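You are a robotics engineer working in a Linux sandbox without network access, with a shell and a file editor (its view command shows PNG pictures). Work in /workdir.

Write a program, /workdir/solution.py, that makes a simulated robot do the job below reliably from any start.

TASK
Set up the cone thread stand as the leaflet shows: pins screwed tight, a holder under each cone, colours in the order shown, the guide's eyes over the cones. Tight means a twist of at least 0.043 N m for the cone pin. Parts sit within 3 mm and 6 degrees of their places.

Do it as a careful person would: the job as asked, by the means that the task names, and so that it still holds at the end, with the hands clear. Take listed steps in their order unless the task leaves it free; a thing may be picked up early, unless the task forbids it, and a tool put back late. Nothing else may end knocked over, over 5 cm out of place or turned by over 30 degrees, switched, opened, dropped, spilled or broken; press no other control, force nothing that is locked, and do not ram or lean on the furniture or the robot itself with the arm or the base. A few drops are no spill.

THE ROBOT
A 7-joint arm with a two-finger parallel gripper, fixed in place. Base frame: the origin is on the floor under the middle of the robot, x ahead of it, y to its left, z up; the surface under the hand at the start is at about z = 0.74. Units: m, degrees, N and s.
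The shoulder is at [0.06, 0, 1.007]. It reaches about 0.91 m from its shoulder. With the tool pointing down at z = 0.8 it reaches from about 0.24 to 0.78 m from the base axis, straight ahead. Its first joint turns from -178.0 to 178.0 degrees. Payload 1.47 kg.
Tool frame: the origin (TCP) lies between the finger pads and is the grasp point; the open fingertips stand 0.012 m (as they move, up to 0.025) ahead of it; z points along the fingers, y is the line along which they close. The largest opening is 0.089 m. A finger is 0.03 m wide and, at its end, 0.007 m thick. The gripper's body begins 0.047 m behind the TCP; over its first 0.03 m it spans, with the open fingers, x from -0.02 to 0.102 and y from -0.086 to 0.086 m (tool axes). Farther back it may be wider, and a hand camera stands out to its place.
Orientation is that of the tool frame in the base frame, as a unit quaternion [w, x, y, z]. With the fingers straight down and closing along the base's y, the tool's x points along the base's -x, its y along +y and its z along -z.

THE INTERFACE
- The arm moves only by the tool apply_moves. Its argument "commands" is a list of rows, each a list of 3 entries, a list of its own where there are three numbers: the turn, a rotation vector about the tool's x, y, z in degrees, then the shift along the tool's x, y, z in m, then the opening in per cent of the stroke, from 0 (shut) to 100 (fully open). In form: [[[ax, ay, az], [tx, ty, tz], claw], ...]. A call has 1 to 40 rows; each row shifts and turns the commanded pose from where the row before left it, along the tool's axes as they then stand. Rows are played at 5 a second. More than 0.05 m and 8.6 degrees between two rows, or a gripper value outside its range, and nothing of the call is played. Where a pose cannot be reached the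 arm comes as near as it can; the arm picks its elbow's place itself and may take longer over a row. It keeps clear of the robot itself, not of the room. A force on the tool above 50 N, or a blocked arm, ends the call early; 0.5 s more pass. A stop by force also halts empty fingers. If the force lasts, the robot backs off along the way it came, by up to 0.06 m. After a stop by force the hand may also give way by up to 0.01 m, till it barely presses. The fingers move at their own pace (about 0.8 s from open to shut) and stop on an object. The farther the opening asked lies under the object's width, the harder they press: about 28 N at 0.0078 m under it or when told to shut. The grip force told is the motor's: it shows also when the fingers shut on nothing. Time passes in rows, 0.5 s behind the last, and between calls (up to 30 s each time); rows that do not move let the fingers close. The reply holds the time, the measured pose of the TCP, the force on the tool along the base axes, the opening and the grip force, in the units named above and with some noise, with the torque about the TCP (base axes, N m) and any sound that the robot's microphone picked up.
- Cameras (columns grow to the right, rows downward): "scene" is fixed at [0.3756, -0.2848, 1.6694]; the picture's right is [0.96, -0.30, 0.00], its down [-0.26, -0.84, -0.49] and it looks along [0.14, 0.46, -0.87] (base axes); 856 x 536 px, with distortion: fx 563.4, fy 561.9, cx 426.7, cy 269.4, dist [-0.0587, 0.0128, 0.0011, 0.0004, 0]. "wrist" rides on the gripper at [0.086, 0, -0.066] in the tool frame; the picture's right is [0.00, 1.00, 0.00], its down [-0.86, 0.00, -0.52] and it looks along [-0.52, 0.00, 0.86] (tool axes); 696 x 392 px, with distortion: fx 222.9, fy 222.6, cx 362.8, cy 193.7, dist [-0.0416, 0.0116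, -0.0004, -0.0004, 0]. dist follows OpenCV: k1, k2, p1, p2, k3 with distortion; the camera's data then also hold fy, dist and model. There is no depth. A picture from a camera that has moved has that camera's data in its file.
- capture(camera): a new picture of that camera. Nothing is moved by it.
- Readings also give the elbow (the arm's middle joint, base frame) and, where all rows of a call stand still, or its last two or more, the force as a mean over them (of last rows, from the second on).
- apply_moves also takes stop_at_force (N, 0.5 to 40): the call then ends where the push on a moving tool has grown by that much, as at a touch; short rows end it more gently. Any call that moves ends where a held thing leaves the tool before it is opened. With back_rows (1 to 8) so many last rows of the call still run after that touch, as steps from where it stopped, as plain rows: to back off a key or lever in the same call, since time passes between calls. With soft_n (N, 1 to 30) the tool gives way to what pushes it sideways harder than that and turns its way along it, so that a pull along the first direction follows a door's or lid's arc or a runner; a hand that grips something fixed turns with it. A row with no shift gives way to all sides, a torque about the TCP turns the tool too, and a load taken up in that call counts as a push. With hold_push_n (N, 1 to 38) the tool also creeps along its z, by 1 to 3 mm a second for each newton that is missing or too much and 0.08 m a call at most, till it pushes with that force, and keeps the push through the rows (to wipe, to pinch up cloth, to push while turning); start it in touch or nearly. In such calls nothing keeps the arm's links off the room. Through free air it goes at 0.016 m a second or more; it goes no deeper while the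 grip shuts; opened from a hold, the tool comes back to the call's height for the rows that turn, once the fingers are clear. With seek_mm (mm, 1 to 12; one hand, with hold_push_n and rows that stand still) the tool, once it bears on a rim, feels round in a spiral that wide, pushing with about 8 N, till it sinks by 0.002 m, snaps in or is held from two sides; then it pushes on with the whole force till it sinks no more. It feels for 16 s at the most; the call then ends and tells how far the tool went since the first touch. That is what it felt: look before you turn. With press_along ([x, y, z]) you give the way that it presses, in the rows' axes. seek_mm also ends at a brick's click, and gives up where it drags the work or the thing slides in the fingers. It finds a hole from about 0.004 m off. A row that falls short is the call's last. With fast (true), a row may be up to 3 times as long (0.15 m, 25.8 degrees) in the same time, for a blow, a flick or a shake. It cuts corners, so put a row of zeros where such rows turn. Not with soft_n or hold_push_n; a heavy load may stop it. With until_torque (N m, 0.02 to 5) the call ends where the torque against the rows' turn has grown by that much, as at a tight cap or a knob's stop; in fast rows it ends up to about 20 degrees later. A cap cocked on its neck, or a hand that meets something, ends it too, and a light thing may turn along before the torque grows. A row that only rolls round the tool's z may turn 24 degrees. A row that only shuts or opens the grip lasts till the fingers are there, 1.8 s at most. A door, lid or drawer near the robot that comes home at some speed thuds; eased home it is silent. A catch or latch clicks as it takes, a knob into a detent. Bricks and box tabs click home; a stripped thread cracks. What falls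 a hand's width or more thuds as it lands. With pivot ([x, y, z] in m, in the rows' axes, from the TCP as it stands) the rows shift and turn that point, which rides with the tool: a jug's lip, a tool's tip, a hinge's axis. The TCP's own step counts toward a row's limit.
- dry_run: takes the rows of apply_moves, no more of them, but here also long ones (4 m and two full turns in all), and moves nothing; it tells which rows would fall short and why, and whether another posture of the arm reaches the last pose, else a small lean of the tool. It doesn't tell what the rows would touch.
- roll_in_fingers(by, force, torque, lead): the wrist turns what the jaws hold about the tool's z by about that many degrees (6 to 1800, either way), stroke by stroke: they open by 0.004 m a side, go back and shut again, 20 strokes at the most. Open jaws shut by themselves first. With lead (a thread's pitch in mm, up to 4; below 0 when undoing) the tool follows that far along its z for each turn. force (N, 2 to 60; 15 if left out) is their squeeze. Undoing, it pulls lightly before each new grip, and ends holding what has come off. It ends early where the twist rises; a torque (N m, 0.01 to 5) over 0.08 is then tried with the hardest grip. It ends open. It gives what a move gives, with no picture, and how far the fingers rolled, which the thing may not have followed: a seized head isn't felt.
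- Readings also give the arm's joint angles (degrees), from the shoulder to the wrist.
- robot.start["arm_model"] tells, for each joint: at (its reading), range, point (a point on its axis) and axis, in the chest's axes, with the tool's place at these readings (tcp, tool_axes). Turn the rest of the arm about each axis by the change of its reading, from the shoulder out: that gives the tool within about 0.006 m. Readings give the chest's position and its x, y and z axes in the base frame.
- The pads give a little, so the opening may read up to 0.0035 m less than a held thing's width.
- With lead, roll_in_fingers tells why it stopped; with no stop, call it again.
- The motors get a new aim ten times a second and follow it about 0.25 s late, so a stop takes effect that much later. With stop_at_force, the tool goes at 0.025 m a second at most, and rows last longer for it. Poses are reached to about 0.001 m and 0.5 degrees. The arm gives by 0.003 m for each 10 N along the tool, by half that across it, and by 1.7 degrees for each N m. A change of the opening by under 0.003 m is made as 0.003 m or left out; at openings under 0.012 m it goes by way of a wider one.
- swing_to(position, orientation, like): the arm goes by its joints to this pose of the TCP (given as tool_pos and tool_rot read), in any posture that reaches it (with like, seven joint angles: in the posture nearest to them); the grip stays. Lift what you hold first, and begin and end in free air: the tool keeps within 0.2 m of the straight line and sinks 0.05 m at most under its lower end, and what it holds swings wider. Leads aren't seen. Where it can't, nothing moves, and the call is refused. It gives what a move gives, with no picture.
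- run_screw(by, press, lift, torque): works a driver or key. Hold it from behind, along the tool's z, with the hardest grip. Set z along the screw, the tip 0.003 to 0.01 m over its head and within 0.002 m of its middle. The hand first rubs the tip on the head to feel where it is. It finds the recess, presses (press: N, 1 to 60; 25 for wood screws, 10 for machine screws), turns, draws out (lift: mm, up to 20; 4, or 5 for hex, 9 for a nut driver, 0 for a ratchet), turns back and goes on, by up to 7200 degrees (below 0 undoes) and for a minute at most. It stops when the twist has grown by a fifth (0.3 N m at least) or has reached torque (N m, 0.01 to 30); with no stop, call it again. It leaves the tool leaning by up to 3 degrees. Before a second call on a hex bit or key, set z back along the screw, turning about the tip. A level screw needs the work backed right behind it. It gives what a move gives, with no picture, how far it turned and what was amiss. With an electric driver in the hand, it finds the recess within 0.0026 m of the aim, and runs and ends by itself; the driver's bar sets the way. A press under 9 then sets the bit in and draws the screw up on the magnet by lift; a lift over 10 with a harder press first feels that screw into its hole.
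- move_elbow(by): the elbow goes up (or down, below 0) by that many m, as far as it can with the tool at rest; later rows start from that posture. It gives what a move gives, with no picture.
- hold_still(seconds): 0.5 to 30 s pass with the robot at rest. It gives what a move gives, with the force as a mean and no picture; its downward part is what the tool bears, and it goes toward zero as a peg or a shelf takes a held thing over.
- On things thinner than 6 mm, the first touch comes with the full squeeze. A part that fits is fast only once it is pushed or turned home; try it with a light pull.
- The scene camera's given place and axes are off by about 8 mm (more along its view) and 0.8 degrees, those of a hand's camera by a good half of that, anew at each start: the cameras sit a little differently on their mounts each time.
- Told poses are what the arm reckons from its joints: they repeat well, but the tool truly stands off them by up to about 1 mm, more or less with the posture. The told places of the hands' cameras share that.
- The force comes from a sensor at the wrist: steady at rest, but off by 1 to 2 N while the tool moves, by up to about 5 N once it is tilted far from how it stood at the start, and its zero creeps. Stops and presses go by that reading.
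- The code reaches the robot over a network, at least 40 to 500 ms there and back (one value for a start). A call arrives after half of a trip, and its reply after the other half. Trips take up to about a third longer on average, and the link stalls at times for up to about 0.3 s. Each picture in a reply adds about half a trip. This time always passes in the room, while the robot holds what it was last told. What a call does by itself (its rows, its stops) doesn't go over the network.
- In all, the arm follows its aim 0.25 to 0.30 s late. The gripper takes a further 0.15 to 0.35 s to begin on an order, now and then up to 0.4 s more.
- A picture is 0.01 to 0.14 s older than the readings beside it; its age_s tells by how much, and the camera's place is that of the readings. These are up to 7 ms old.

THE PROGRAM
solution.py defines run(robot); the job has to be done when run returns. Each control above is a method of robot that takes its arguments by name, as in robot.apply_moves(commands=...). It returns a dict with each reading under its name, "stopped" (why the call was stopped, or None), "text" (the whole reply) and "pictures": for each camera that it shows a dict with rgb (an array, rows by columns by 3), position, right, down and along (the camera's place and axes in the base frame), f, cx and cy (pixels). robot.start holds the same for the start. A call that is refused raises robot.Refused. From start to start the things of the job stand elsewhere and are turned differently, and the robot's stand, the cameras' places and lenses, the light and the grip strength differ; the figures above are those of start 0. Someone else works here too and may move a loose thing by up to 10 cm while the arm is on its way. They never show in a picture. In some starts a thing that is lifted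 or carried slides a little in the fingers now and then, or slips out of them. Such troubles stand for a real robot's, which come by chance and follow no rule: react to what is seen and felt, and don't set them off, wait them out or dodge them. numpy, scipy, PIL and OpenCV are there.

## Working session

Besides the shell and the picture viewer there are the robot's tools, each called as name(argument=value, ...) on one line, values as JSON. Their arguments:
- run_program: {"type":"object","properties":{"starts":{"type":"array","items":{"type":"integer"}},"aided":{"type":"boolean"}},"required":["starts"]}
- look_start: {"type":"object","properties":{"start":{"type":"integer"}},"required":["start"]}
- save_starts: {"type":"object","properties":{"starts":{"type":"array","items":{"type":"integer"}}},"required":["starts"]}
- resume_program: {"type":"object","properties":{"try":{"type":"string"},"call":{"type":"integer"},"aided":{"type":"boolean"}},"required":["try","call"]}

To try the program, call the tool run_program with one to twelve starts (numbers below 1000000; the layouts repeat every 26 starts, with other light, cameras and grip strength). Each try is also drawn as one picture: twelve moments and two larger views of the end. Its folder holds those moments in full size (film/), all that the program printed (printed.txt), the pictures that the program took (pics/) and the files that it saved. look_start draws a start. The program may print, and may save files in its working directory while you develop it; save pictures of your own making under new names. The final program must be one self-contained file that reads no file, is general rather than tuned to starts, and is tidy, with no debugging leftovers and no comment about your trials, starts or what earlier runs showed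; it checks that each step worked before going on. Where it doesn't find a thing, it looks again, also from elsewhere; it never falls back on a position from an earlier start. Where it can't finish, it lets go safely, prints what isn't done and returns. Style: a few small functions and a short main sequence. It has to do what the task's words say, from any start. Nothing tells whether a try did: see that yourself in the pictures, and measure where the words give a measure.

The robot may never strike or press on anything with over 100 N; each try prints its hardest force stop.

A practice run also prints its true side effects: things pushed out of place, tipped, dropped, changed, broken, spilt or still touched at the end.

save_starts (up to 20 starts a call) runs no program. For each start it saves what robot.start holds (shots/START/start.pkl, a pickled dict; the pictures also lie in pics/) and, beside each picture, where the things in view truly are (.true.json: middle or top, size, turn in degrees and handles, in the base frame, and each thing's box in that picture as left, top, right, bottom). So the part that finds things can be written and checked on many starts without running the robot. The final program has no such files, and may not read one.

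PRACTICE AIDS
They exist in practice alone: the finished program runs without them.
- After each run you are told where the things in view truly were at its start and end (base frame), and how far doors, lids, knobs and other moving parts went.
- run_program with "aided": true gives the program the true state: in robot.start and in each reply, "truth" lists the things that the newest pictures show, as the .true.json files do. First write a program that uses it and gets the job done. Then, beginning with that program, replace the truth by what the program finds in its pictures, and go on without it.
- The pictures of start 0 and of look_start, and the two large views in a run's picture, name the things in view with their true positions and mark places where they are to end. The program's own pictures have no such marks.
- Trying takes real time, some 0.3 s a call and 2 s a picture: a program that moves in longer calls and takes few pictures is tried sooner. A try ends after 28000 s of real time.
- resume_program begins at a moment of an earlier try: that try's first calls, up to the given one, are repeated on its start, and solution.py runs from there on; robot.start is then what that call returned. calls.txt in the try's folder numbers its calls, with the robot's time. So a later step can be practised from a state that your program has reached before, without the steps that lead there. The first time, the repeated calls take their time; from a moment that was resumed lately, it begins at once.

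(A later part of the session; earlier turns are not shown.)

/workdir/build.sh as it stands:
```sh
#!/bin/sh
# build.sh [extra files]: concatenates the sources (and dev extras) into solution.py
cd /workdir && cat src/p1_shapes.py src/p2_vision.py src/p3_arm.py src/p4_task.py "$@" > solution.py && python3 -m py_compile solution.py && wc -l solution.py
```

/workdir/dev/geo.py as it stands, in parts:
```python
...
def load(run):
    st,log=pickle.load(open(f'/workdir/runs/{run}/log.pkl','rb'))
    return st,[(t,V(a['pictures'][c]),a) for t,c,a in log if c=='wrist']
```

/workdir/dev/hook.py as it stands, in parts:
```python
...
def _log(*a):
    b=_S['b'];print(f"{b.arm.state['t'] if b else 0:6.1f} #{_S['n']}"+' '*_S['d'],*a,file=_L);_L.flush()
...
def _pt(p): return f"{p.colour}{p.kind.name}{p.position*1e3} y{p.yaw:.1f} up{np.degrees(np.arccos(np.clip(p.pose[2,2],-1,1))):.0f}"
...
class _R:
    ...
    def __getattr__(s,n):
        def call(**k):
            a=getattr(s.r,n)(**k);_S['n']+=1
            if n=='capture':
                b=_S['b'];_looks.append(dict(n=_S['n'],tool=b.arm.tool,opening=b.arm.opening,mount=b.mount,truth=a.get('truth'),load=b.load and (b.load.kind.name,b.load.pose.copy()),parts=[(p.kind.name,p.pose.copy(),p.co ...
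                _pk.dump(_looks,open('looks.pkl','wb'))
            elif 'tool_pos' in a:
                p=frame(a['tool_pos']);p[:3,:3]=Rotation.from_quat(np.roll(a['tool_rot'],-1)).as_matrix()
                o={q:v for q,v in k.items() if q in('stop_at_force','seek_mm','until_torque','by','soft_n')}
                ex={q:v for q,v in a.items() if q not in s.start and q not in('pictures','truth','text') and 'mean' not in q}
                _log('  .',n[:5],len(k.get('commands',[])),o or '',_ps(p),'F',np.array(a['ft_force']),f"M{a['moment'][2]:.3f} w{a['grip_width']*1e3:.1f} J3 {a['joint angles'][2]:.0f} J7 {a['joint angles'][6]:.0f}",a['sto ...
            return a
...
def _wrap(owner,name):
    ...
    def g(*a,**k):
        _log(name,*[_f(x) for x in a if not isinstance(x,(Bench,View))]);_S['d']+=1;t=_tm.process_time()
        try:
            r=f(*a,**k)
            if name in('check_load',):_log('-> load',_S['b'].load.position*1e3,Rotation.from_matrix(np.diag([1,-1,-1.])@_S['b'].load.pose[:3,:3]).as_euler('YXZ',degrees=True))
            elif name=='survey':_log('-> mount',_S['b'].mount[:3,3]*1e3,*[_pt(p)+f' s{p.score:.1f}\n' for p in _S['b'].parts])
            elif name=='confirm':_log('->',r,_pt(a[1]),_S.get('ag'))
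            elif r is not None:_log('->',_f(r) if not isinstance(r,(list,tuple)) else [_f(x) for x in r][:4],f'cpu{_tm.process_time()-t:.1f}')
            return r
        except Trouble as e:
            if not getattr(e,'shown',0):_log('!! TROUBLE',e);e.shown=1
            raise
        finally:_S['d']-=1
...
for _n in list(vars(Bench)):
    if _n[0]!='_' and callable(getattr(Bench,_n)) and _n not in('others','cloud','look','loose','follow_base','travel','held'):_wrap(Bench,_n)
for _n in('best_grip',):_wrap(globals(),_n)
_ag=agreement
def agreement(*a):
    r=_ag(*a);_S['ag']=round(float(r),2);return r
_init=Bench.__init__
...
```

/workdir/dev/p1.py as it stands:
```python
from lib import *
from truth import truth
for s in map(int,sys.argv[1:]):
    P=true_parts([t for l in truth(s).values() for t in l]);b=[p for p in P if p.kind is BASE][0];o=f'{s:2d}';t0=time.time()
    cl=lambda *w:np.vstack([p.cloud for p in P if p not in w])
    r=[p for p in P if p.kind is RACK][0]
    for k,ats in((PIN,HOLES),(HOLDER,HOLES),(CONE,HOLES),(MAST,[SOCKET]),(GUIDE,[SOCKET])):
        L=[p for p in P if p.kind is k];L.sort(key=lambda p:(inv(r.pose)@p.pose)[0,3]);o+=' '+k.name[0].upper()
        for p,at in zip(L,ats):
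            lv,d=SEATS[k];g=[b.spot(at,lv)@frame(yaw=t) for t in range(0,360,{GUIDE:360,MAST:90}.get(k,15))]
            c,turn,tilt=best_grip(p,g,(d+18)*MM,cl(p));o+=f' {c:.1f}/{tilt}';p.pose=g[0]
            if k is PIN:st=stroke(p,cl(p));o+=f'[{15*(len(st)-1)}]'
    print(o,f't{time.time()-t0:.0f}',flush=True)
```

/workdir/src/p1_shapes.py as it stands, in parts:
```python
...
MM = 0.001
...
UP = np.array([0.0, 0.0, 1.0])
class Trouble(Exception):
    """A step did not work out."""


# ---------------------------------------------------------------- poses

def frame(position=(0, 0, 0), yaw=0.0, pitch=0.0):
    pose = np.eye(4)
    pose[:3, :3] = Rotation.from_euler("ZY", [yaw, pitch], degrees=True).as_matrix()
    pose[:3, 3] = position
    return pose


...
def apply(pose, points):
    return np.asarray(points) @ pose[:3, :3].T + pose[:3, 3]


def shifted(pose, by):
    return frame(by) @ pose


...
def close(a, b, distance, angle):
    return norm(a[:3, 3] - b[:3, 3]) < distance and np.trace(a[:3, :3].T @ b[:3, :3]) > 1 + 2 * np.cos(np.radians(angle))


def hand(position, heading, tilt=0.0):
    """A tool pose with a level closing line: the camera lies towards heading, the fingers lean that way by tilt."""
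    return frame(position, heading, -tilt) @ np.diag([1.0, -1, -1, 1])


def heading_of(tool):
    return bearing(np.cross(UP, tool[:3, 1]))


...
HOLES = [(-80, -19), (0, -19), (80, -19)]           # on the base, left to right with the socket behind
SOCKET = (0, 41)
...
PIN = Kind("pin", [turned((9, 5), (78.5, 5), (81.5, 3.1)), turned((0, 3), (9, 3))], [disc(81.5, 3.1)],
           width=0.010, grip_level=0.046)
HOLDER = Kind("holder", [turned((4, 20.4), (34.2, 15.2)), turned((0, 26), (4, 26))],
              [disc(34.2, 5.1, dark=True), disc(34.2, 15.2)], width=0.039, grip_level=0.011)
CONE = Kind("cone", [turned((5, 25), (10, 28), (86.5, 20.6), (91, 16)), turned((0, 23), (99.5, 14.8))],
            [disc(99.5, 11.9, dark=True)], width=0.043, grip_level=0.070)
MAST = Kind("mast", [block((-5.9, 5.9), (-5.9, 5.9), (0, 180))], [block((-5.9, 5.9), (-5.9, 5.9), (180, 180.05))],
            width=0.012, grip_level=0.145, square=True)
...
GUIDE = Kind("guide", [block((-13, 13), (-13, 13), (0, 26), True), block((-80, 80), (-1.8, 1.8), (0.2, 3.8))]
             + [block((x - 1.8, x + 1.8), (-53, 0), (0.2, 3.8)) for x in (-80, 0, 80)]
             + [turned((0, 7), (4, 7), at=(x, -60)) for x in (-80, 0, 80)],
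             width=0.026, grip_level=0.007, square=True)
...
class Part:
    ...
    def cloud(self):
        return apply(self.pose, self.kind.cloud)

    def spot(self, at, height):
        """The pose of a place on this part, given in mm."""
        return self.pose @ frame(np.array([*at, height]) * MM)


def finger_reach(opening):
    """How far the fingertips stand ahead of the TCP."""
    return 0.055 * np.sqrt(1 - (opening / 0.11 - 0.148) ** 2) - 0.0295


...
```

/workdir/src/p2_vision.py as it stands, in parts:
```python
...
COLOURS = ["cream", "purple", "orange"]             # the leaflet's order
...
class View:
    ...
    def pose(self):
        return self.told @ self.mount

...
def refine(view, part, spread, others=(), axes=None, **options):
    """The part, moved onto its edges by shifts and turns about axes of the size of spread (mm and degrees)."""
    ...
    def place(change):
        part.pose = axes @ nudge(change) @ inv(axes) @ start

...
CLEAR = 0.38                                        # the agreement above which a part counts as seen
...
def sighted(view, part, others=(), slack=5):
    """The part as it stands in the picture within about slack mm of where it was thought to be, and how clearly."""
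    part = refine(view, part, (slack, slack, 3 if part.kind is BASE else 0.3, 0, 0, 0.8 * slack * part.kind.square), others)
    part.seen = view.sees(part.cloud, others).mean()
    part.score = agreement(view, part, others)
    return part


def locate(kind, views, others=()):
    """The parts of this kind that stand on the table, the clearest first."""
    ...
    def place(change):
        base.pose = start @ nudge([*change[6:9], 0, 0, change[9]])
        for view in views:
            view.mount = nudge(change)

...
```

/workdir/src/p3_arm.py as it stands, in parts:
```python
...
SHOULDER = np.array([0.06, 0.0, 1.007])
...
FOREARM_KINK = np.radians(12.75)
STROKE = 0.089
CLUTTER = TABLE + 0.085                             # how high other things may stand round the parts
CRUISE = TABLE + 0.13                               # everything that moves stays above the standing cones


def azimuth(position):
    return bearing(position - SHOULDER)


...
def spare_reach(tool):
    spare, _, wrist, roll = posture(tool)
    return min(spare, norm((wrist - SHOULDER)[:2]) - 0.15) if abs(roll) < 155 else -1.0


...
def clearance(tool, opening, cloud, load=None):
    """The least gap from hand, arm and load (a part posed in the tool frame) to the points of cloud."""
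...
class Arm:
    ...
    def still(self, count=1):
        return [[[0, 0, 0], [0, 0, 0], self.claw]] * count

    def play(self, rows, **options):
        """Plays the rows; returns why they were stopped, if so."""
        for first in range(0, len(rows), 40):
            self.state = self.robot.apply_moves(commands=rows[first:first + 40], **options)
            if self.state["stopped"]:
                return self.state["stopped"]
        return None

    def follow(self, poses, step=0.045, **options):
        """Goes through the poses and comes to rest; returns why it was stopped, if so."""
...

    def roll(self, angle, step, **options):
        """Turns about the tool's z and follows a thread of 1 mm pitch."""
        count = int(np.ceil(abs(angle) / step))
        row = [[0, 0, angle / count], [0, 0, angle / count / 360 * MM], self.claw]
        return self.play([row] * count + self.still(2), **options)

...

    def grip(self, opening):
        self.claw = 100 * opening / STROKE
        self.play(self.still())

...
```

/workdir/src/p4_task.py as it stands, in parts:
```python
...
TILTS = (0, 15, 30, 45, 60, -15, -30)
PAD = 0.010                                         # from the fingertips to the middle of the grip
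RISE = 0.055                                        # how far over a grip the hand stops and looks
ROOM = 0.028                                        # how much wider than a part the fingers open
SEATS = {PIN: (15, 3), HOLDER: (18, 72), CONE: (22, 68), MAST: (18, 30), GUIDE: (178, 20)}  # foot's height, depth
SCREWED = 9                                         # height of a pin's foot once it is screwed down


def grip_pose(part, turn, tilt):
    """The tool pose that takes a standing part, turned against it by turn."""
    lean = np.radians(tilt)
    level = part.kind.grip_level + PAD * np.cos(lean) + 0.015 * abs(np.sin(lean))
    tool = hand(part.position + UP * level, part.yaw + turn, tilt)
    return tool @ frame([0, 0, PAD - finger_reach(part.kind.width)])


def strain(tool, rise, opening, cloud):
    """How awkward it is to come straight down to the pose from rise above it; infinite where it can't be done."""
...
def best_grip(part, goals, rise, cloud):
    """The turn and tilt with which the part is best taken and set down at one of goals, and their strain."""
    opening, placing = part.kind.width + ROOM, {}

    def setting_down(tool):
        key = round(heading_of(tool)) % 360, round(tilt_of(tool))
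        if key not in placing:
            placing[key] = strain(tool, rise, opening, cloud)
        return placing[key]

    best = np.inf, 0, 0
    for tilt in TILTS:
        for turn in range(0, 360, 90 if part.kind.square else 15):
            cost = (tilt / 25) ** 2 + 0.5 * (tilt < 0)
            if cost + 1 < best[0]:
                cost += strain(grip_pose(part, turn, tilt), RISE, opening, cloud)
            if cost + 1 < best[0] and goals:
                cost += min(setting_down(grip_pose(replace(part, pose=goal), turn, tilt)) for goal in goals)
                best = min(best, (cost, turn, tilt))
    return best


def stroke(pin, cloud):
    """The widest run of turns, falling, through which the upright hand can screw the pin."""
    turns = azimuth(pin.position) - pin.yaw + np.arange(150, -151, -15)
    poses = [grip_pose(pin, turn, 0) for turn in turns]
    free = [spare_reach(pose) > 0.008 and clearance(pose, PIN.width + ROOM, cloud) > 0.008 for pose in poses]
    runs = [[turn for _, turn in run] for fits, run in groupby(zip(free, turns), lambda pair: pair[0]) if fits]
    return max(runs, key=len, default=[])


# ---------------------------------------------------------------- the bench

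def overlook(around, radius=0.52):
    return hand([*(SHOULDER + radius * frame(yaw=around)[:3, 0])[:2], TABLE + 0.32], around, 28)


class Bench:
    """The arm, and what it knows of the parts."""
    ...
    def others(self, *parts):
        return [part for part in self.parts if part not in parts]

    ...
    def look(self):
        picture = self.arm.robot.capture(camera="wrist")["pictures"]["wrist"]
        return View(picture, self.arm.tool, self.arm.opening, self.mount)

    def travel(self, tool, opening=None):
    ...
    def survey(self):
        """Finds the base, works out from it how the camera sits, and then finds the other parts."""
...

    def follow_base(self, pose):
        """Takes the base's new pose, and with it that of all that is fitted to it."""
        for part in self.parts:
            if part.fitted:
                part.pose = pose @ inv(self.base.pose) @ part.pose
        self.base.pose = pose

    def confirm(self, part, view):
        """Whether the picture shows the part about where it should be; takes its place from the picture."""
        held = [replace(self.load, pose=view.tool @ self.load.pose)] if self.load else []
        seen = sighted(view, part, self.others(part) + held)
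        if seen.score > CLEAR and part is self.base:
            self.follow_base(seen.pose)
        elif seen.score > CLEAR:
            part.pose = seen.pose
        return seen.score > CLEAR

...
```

```bash
cd /workdir && python3 - <<'E'
s=open('src/p3_arm.py').read()
a=s.index('    def roll(');b=s.index('    def grip(')
s=s[:a]+'''    def wind(self, angle, step, tilt, first=(0, 0, 0), **options):
        """Turns clockwise about the plumb line through the pads and follows a thread, after a first shift."""
        count = int(np.ceil(abs(angle) / (min(step, 8) if tilt else step)))
        down, pads = -UP @ hand((0, 0, 0), 0, tilt)[:3, :3], UP * (finger_reach(PIN.width) - PAD)
        turn = np.round(down * angle / count, 6)
        shift = pads - Rotation.from_rotvec(turn, degrees=True).apply(pads) + turn / 360 * PITCH
        shifts = [shift + first @ self.tool[:3, :3]] + [shift] * (count - 1)
        return self.play([[turn.tolist(), by.tolist(), self.claw] for by in shifts] + self.still(2), **options)

    def twist(self, readings=1):
        """The torque against a clockwise turn."""
        twists = [self.state["moment"][2]]
        for _ in range(readings - 1):
            self.play(self.still())
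            twists.append(self.state["moment"][2])
        return np.mean(twists)

'''+s[b:]
s=s.replace('''STROKE = 0.089
''','''STROKE = 0.089
PAD = 0.010                                         # from the fingertips to the middle of the grip
PITCH = 0.001                                       # of the pins' thread
''')
open('src/p3_arm.py','w').write(s)

s=open('src/p4_task.py').read()
s=s.replace("PAD = 0.010                                         # from the fingertips to the middle of the grip\n","")
s=s.replace("SCREWED = 9                                         # height of a pin's foot once it is screwed down\n","""THREAD = 0.006                                      # how far a pin is screwed down
TIGHT = 0.07                                        # N m; safely over the 0.043 that is asked for
""")
s=s.replace('''            if cost + 1 < best[0] and goals:
                cost += min(setting_down(grip_pose(replace(part, pose=goal), turn, tilt)) for goal in goals)''','''            if cost + 1 < best[0]:
                cost += min(setting_down(grip_pose(replace(part, pose=goal), turn, tilt)) for goal in goals)''')
a=s.index('def stroke(');b=s.index('# ---------------------------------------------------------------- the bench')
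s=s[:a]+'''def best_stroke(pin, cloud):
    """The tilt, the first turn and the span of the widest stroke with which the hand can screw the pin."""
    turns, strokes = azimuth(pin.position) - pin.yaw + np.arange(150, -151, -10), []
    for tilt in (0, 8, 15, 22, 30):
        poses = [grip_pose(pin, turn, tilt) for turn in turns]
        free = [min(spare_reach(pose), clearance(pose, PIN.width + ROOM, cloud)) > 0.01 for pose in poses]
        for fits, run in groupby(zip(free, turns, poses), lambda entry: entry[0]):
            run = list(run)
            while fits and run and strain(run[0][2], RISE, PIN.width + ROOM, cloud) == np.inf:
                run.pop(0)
            if fits and len(run) > 3:
                strokes.append((tilt, run[0][1], run[0][1] - run[-1][1]))
    if not strokes:
        raise Trouble("there is no room to turn the pin")
    return max(strokes, key=lambda stroke: stroke[2] * (1 if stroke[0] else 2) - 2 * stroke[0])


'''+s[b:]
a=s.index('    def confirm(')
s=s[:a]+'''    def confirm(self, part, view, slack=5):
        """Whether the picture shows the part about where it should be; takes its place from the picture."""
        held = [replace(self.load, pose=view.tool @ self.load.pose)] if self.load else []
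        seen = sighted(view, part, self.others(part) + held, slack)
        if seen.score > CLEAR:
            self.update(part, seen.pose)
        return seen.score > CLEAR

    def search(self, part, view):
        """Looks for a part that has been moved, first in the picture at hand, then from above."""
        around, radius = azimuth(part.position), norm((part.position - SHOULDER)[:2])
        for turn in (0, -15, 15, None):
            for found in locate(part.kind, [view]):
                if found.colour == part.colour and all(norm(found.position - other.position) > 0.025
                                                       for other in self.others(part)):
                    return self.update(part, found.pose)
            if turn is not None:
                self.travel(overlook(around + turn, np.clip(radius - 0.05, 0.42, 0.62)), None if self.load else STROKE)
                view = self.look()
        raise Trouble(f"the {part.kind.name} wasn't found")

    def reach_round(self, part, choose):
        """Brings the open fingers down round the part, with the turn and tilt that choose() gives."""
        for _ in range(5):
            turn, tilt = choose()
            self.travel(shifted(grip_pose(part, turn, tilt), UP * RISE), part.kind.width + ROOM)
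            expected, view = part.pose, self.look()
            if not self.confirm(part, view):
                self.search(part, view)
            elif close(expected, part.pose, 0.01, 6):
                tool = grip_pose(part, turn, tilt)
                self.arm.follow([shifted(tool, UP * (RISE - 0.005))])
                if not self.arm.follow([tool], stop_at_force=8) and self.confirm(part, self.look(), 2):
                    if close(self.arm.tool, grip_pose(part, turn, tilt), 0.004, 4):
                        return
                self.arm.follow([shifted(tool, UP * RISE)])
        raise Trouble(f"the fingers didn't get round the {part.kind.name}")

    def take(self, part, goals, rise):
        """Grips and lifts the part in a way in which it can be set down at one of goals()."""
        def choose():
            cost, turn, tilt = best_grip(part, goals(), rise, self.cloud(part))
            if cost == np.inf:
                raise Awkward(f"there is no way to take the {part.kind.name}")
            return turn, tilt

        self.reach_round(part, choose)
        self.arm.grip(0)
        self.load = replace(part, pose=inv(self.arm.tool) @ part.pose)
        self.load.pose[1, 3] = 0
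        self.parts.remove(part)
        if abs(self.arm.opening - part.kind.width) > 0.004:
            self.let_go(part)
            raise Trouble(f"the fingers missed the {part.kind.name}")
        self.arm.follow([shifted(self.arm.tool, UP * RISE)], step=0.015)

    def let_go(self, part, pose=None):
        """Opens the fingers and draws them off the part, which is then at the pose."""
        part.pose = part.pose if pose is None else pose
        self.parts, self.load = self.others(part) + [part], None
        self.arm.grip(part.kind.width + ROOM)
        self.arm.follow([shifted(self.arm.tool, UP * RISE)])

    def check_load(self, view):
        """Takes from the picture how the part now sits in the fingers."""
        held = replace(self.load, pose=view.tool @ self.load.pose)
        pads = view.tool @ frame([0, 0, finger_reach(view.opening) - PAD])
        seen = refine(view, held, (0.7, 0.5, 0.7, 0.2, 0.7, 0.2), self.parts, pads)
        if agreement(view, seen, self.parts) < CLEAR:
            raise Trouble(f"the {held.kind.name} isn't seen in the fingers")
        self.load.pose = inv(view.tool) @ seen.pose

    def aim(self, goals, rise):
        """Brings the load rise over one of goals(); returns the tool pose that seats it there."""
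        for _ in range(5):
            tools = [goal @ inv(self.load.pose) for goal in goals()]
            costs = [strain(tool, rise, self.load.kind.width + ROOM, self.cloud()) for tool in tools]
            best = int(np.argmin([cost - 0.3 * close(self.arm.tool, tool, 0.2, 7) for cost, tool in zip(costs, tools)]))
            if costs[best] == np.inf:
                raise Trouble(f"the {self.load.kind.name} can't be brought to its place")
            self.travel(shifted(tools[best], UP * rise))
            view = self.look()
            self.check_load(view)
            if not self.confirm(self.base, view):
                self.search(self.base, view)
            elif close(goals()[best] @ inv(self.load.pose), tools[best], 0.005, 3):
                return goals()[best] @ inv(self.load.pose)
        raise Trouble(f"the {self.load.kind.name} couldn't be lined up")

    def seat(self, tool, depth):
        """Lowers the load by touch till the tool is at the pose, feeling round where it bears too early."""
        arm = self.arm
        for height in (depth + 0.008, depth + 0.003):
            arm.follow([shifted(tool, UP * height)])
        for width in (2, 3, 4):
            arm.follow([shifted(tool, UP * min(depth + 0.001, arm.tool[2, 3] - tool[2, 3])), shifted(tool, -UP * 0.003)],
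                       step=0.003, stop_at_force=4)
            if arm.tool[2, 3] < tool[2, 3] + 0.0015:
                return
            arm.play(arm.still(5), hold_push_n=8, seek_mm=width, press_along=(-UP @ arm.tool[:3, :3]).tolist())
            if arm.tool[2, 3] < tool[2, 3] + 0.0015:
                return
        arm.follow([shifted(arm.tool, UP * (depth + 0.015))], step=0.015)
        raise Trouble(f"the {self.load.kind.name} didn't go in")

    def inspect(self, part):
        """Whether a new picture shows the fitted part at its place."""
        view = self.look()
        self.confirm(self.base, view)
        seen = refine(view, part, (0.7, 0.7, 3, 1, 1, 2 * part.kind.square), self.others(part))
        return agreement(view, seen, self.others(part)) > CLEAR and close(seen.pose, part.pose, 0.003, 5)

    def fit(self, part, at):
        """Takes a loose part and seats it at a place of the base."""
        level, depth = SEATS[part.kind]
        rise = (depth + 18) * MM

        def goals():
            step = {GUIDE: 360, MAST: 90}.get(part.kind, 15)
            return [self.base.spot(at, level) @ frame(yaw=turn) for turn in range(0, 360, step)]

        for attempt in range(4):
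            try:
                if not self.load:
                    self.take(part, goals, rise)
                self.seat(self.aim(goals, rise), depth * MM)
                self.let_go(part, self.base.spot(at, level))
                part.fitted = True
                self.inspect(part)
                return
            except Trouble as trouble:
                if attempt == 3 or (self.load and self.arm.opening < 0.005):
                    raise

    def screw(self, pin):
        """Turns the pin, stroke by stroke, till it is tight; near the end in small steps."""
        arm = self.arm
        tilt, first, span = best_stroke(pin, self.cloud(pin))
        self.reach_round(pin, lambda: (first, tilt))
        start, done, wary, idle = arm.tool, 0, 0, [arm.twist(3)]
        while done < 360 * THREAD / PITCH + 600:
            arm.grip(0)
            turned = 0
            while turned < span - 4:
                if done + turned < wary:
                    arm.wind(5, 5, tilt)
                elif arm.wind(span - turned, 24 if done + span < 1750 else 8, tilt, until_torque=0.07):
                    wary = done + (heading_of(start) - heading_of(arm.tool) + 30) % 360 + 5
                turned = (heading_of(start) - heading_of(arm.tool) + 30) % 360 - 30
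                twist = arm.twist() - np.mean(idle)
                if twist > TIGHT and arm.twist(4) - np.mean(idle) > TIGHT:
                    self.let_go(pin, shifted(pin.pose, -UP * THREAD))
                    return self.inspect(pin)
                if twist > TIGHT / 2:
                    wary = done + turned + 15
            done += turned
            centre = arm.tool[:3, 3] + UP * 0
            arm.grip(PIN.width + 0.012)
            idle.append(arm.twist())
            arm.wind(-turned, 24, tilt, (centre - arm.tool[:3, 3]) * [1, 1, 0] + UP * (start[2, 3] - arm.tool[2, 3] - turned / 360 * PITCH))
        raise Trouble("the pin didn't get tight")

    def loose(self, kind, colour=""):
        found = [part for part in self.parts if part.kind is kind and part.colour == colour and not part.fitted]
        if not found:
            raise Trouble(f"no {colour} {kind.name} was found")
        return found[0]


def run(robot):
    bench = Bench(robot)
    bench.survey()
    for at in HOLES:
        pin = bench.loose(PIN)
        bench.fit(pin, at)
        bench.screw(pin)
    for at in HOLES:
        bench.fit(bench.loose(HOLDER), at)
    for at, colour in zip(HOLES, COLOURS):
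        bench.fit(bench.loose(CONE, colour), at)
    bench.fit(bench.loose(MAST), SOCKET)
    bench.fit(bench.loose(GUIDE), SOCKET)
'''
s=s.replace('''    def follow_base(self, pose):
        """Takes the base's new pose, and with it that of all that is fitted to it."""
        for part in self.parts:
            if part.fitted:
                part.pose = pose @ inv(self.base.pose) @ part.pose
        self.base.pose = pose
''','''    def update(self, part, pose):
        """Takes the part's new pose; what is fitted to the base goes with it."""
        for other in self.parts:
            if part is self.base and other.fitted:
                other.pose = pose @ inv(part.pose) @ other.pose
        part.pose = pose
''')
open('src/p4_task.py','w').write(s)
s=open('src/p1_shapes.py').read()
s=s.replace('''    """A step did not work out."""
''','''    """A step did not work out."""


class Awkward(Trouble):
    """No one grip serves both to take a part and to set it down."""
''')
open('src/p1_shapes.py','w').write(s)
s=open('dev/hook.py').read()
s=s.replace("and 'mean' not in q}","and 'mean' not in q and 'joints allow' not in q}").replace("'follow_base'","'update'").replace("for _n in('best_grip',)","for _n in('best_grip','best_stroke')")
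s=s.replace("as_euler('YXZ',degrees=True))","as_euler('YXZ',degrees=True),_S['ag'])").replace("elif name=='confirm':","elif name=='inspect':_log('->',r,_S['ag'],_pt(_S['ref']))\n            elif name=='confirm':")
s=s.replace("_S['ag']=round(float(r),2);","_S['ag']=round(float(r),2);_S['ref']=a[1];")
open('dev/hook.py','w').write(s)
s=open('dev/p1.py').read()
s=s.replace("st=stroke(p,cl(p));o+=f'[{15*(len(st)-1)}]'","st=best_stroke(p,cl(p));o+=f'[{st[0]},{st[2]:.0f}]'")
open('dev/p1.py','w').write(s)
E
python3 dev/p1.py 1 2 9 10 15 19 21 3; ./build.sh dev/hook.py
```

```text
 1 P 2.4/15[15,120] 2.6/0[0,300] 3.4/15[0,300] H 4.1/15 3.7/15 3.5/30 C 2.2/15 1.9/0 1.8/0 M 3.2/30 G 4.8/15 t7
 2 P 1.8/0[0,300] 2.5/0[0,300] 3.6/15[0,190] H 3.3/15 4.0/15 4.0/15 C 1.5/0 1.6/0 1.9/15 M 3.3/30 G 2.7/15 t7
 9 P 2.6/15[15,110] 2.8/0[8,30] 3.5/15[0,130] H 4.1/15 4.1/15 3.5/15 C 2.3/15 2.1/0 1.4/0 M 2.2/15 G 3.9/30 t8
10 P 1.9/0[8,300] 2.1/0[0,300] 3.4/15[0,300] H 3.9/15 3.5/15 3.4/15 C 1.4/0 1.4/0 2.1/15 M 2.2/15 G 3.8/30 t8
15 P 1.7/0[0,180] 2.0/0[0,300] 3.2/15[0,300] H 3.6/15 3.5/15 3.6/15 C 1.5/0 1.6/0 2.0/0 M 1.9/15 G inf/0 t8
19 P 1.6/0[0,180] 2.2/0[0,300] 3.4/15[0,300] H 4.4/30 3.5/15 3.4/15 C 1.4/0 1.5/0 2.0/15 M 1.8/15 G 3.1/15 t9
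21 P 2.1/0[0,300] 2.5/0[0,300] 3.5/15[8,160] H 3.4/15 4.8/15 3.3/15 C 1.5/0 1.5/0 1.8/15 M 3.2/30 G inf/0 t7
 3 P 1.8/0[0,300] 2.3/0[0,300] 3.5/15[0,300] H 3.6/15 3.8/15 3.4/15 C 1.4/0 1.4/0 2.0/15 M 3.1/30 G inf/0 t7
1051 solution.py
```

```bash
cd /workdir && cat build.sh && wc -l src/*.py dev/hook.py && cat src/p1_shapes.py
```

```text
#!/bin/sh
# build.sh [extra files]: concatenates the sources (and dev extras) into solution.py
cd /workdir && cat src/p1_shapes.py src/p2_vision.py src/p3_arm.py src/p4_task.py "$@" > solution.py && python3 -m py_compile solution.py && wc -l solution.py
  226 src/p1_shapes.py
  267 src/p2_vision.py
  178 src/p3_arm.py
  322 src/p4_task.py
   58 dev/hook.py
 1051 total
"""Sets up the cone thread stand in the leaflet's order: pins, holders, cones, mast, guide.

Parts are found by fitting their outlines to the hand camera's pictures, and seated by touch.
Poses are 4x4 matrices in the base frame; shapes are written in mm, all else in m and degrees.
"""
from dataclasses import dataclass, field, replace
from functools import lru_cache
from itertools import groupby

import cv2
import numpy as np
from numpy.linalg import inv, norm
from scipy.spatial import ConvexHull
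from scipy.spatial.transform import Rotation

MM = 0.001
TABLE = 0.74
UP = np.array([0.0, 0.0, 1.0])


class Trouble(Exception):
    """A step did not work out."""


class Awkward(Trouble):
    """No one grip serves both to take a part and to set it down."""


# ---------------------------------------------------------------- poses

def frame(position=(0, 0, 0), yaw=0.0, pitch=0.0):
    pose = np.eye(4)
    pose[:3, :3] = Rotation.from_euler("ZY", [yaw, pitch], degrees=True).as_matrix()
    pose[:3, 3] = position
    return pose


def nudge(change):
    """The pose given by three shifts and a rotation vector in radians."""
    pose = np.eye(4)
    pose[:3, :3] = cv2.Rodrigues(np.array(change[3:6], float))[0]
    pose[:3, 3] = change[:3]
    return pose


def apply(pose, points):
    return np.asarray(points) @ pose[:3, :3].T + pose[:3, 3]


def shifted(pose, by):
    return frame(by) @ pose


def bearing(vector):
    return np.degrees(np.arctan2(vector[1], vector[0]))


def wrap(angle):
    return (angle + 180) % 360 - 180


def unit(vectors):
    return vectors / (norm(vectors, axis=-1, keepdims=True) + 1e-12)


def close(a, b, distance, angle):
    return norm(a[:3, 3] - b[:3, 3]) < distance and np.trace(a[:3, :3].T @ b[:3, :3]) > 1 + 2 * np.cos(np.radians(angle))


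def hand(position, heading, tilt=0.0):
    """A tool pose with a level closing line: the camera lies towards heading, the fingers lean that way by tilt."""
    return frame(position, heading, -tilt) @ np.diag([1.0, -1, -1, 1])


def heading_of(tool):
    return bearing(np.cross(UP, tool[:3, 1]))


def tilt_of(tool):
    return np.degrees(np.arctan2(tool[2, 0], -tool[2, 2]))


# ---------------------------------------------------------------- shapes

def along_edges(edges, step):
    """Points about step apart on the edges, and the index of the edge that each lies on."""
    ends = np.cumsum(norm(edges[:, 1] - edges[:, 0], axis=1))
    at = np.arange(step / 2, ends[-1], step)
    index = np.searchsorted(ends, at)
    back = (ends[index] - at)[:, None] * unit(edges[index, 1] - edges[index, 0])
    return edges[index, 1] - back, index


class Solid:
    """A convex piece of a shape. A dark one is darker than what lies round it."""

    def __init__(self, corners, dark=False):
        self.corners, self.dark = np.array(corners, float) * MM, dark
        hull = ConvexHull(self.corners)
        self.planes = hull.equations
        self.faces = np.array([(a, b) for a, near in enumerate(hull.neighbors) for b in near if a < b])
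        self.edges = self.corners[[np.intersect1d(*hull.simplices[pair]) for pair in self.faces]]

    def heights(self, points):
        return points @ self.planes[:, :3].T + self.planes[:, 3]

    def outline(self, eye, step):
        """Points on the silhouette seen from eye, with their directions along it and outwards."""
        facing = self.heights(eye)[self.faces] > 0
        edges = self.edges[facing[:, 0] != facing[:, 1]]
        points, index = along_edges(edges, min(step, np.ptp(self.corners, axis=0).max() / 4))
        return points, unit(edges[index, 1] - edges[index, 0]), unit(points - self.corners.mean(0))

    def hides(self, eye, points, margin=0.0):
        """Whether the piece, grown by margin, lies between eye and each point."""
        near, far = self.heights(eye) - margin, self.heights(points) - margin
        cut = near / (near - far + 1e-15)
        enters, leaves = np.where(far < near, cut, 0).max(1), np.where(far > near, cut, 1).min(1)
        return np.maximum(enters, 0) < np.minimum(leaves, 1)


def turned(*rings, at=(0, 0), dark=False):
    """A round solid from (height, radius) pairs."""
    angles = np.radians(np.arange(0, 360, 12))
    return Solid([(at[0] + r * np.cos(a), at[1] + r * np.sin(a), z) for z, r in rings for a in angles], dark)


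def boxy(*levels, dark=False):
    """A square-edged solid from (height, x range, y range) levels."""
    return Solid([(x, y, z) for z, xs, ys in levels for x in xs for y in ys], dark)


def block(xs, ys, zs, dark=False):
    return boxy(*[(z, xs, ys) for z in zs], dark=dark)


def disc(z, radius, at=(0, 0), dark=False):
    return turned((z, radius), (z + 0.05, radius), at=at, dark=dark)


@dataclass(eq=False)
class Kind:
    """A kind of part, with its origin under its middle."""
    name: str
    solids: list
    marks: list = field(default_factory=list)       # its upper faces and the openings in them
    width: float = 0.0                              # where the fingers take it
    grip_level: float = 0.0                         # how far down on it the fingers reach
    square: bool = False

    def __post_init__(self):
        points = np.vstack([along_edges(solid.edges, 3 * MM)[0] for solid in self.solids])
        self.cloud = points[np.unique(np.round(points / (8 * MM)), axis=0, return_index=True)[1]]
        self.height = max(solid.corners[:, 2].max() for solid in self.solids)


HOLES = [(-80, -19), (0, -19), (80, -19)]           # on the base, left to right with the socket behind
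SOCKET = (0, 41)
RACK_PINS = [(-70, 0), (-25, 0), (20, 0)]
RACK_MAST = (70, 0)

BASE = Kind("base", [block((-125, 125), (-61, 61), (3.4, 18), True), block((-13.5, 13.5), (27.5, 54.5), (18, 48))],
            [disc(18, 3.3, at, True) for at in HOLES] + [block((-6.3, 6.3), (34.7, 47.3), (48, 48.05), True)],
            width=0.026, grip_level=0.024, square=True)
RACK = Kind("rack", [block((-94.5, 94.5), (-25, 25), (0, 25.5), True)], square=True)
PIN = Kind("pin", [turned((9, 5), (78.5, 5), (81.5, 3.1)), turned((0, 3), (9, 3))], [disc(81.5, 3.1)],
           width=0.010, grip_level=0.046)
HOLDER = Kind("holder", [turned((4, 20.4), (34.2, 15.2)), turned((0, 26), (4, 26))],
              [disc(34.2, 5.1, dark=True), disc(34.2, 15.2)], width=0.039, grip_level=0.011)
CONE = Kind("cone", [turned((5, 25), (10, 28), (86.5, 20.6), (91, 16)), turned((0, 23), (99.5, 14.8))],
            [disc(99.5, 11.9, dark=True)], width=0.043, grip_level=0.070)
MAST = Kind("mast", [block((-5.9, 5.9), (-5.9, 5.9), (0, 180))], [block((-5.9, 5.9), (-5.9, 5.9), (180, 180.05))],
            width=0.012, grip_level=0.145, square=True)
FULL_RACK = Kind("rack", RACK.solids + [turned((25, 5), (82.5, 5), (85.5, 3.1), at=at) for at in RACK_PINS]
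                 + [block((64.1, 75.9), (-5.9, 5.9), (25, 184))], square=True)
GUIDE = Kind("guide", [block((-13, 13), (-13, 13), (0, 26), True), block((-80, 80), (-1.8, 1.8), (0.2, 3.8))]
             + [block((x - 1.8, x + 1.8), (-53, 0), (0.2, 3.8)) for x in (-80, 0, 80)]
             + [turned((0, 7), (4, 7), at=(x, -60)) for x in (-80, 0, 80)],
             width=0.026, grip_level=0.007, square=True)


@dataclass(eq=False)
class Part:
    kind: Kind
    pose: np.ndarray
    colour: str = ""
    fitted: bool = False
    seen: float = 0.0                               # the share of it that was in view
    score: float = 0.0                              # how well it matched there

    @property
    def position(self):
        return self.pose[:3, 3]

    @property
    def yaw(self):
        return bearing(self.pose[:3, 0])

    @property
    def cloud(self):
        return apply(self.pose, self.kind.cloud)

    def spot(self, at, height):
        """The pose of a place on this part, given in mm."""
        return self.pose @ frame(np.array([*at, height]) * MM)


def finger_reach(opening):
    """How far the fingertips stand ahead of the TCP."""
    return 0.055 * np.sqrt(1 - (opening / 0.11 - 0.148) ** 2) - 0.0295


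@lru_cache(maxsize=None)
def hand_solids(opening_mm):
    """The gripper and its camera in the tool frame; the camera's own pieces come last."""
    half, tip = opening_mm / 2, finger_reach(opening_mm * MM) / MM
    solids = [boxy((-47, (-20, 20), (-50, 50)), (-100, (-31, 31), (-57, 57)), (-150, (-40, 40), (-48, 48)),
                   (-250, (-42, 42), (-42, 42))), block((-57, -28), (-22, 22), (-128, -76))]
    for side in (-1, 1):
        y = side * (half + np.array([0, 7, 13, 24]))
        knuckle = side * np.array([35, 62 + 0.27 * opening_mm])
        solids += [boxy((tip, (-15, 15), y[:2]), (tip - 20, (-15, 15), y[[0, 2]]), (tip - 52, (-15, 15), y[[0, 2]])),
                   boxy((tip - 36, (-13, 13), y[[1, 3]]), (tip - 55, (-13, 13), y[[0, 3]]),
                        (-62, (-13, 13), knuckle), (-90, (-13, 13), knuckle))]
    return solids + [boxy((-92, (72, 104), (-18, 18)), (-54, (72, 104), (-18, 18))),
                     boxy((-125, (25, 45), (-6, 6)), (-80, (72, 90), (-6, 6)))]
```

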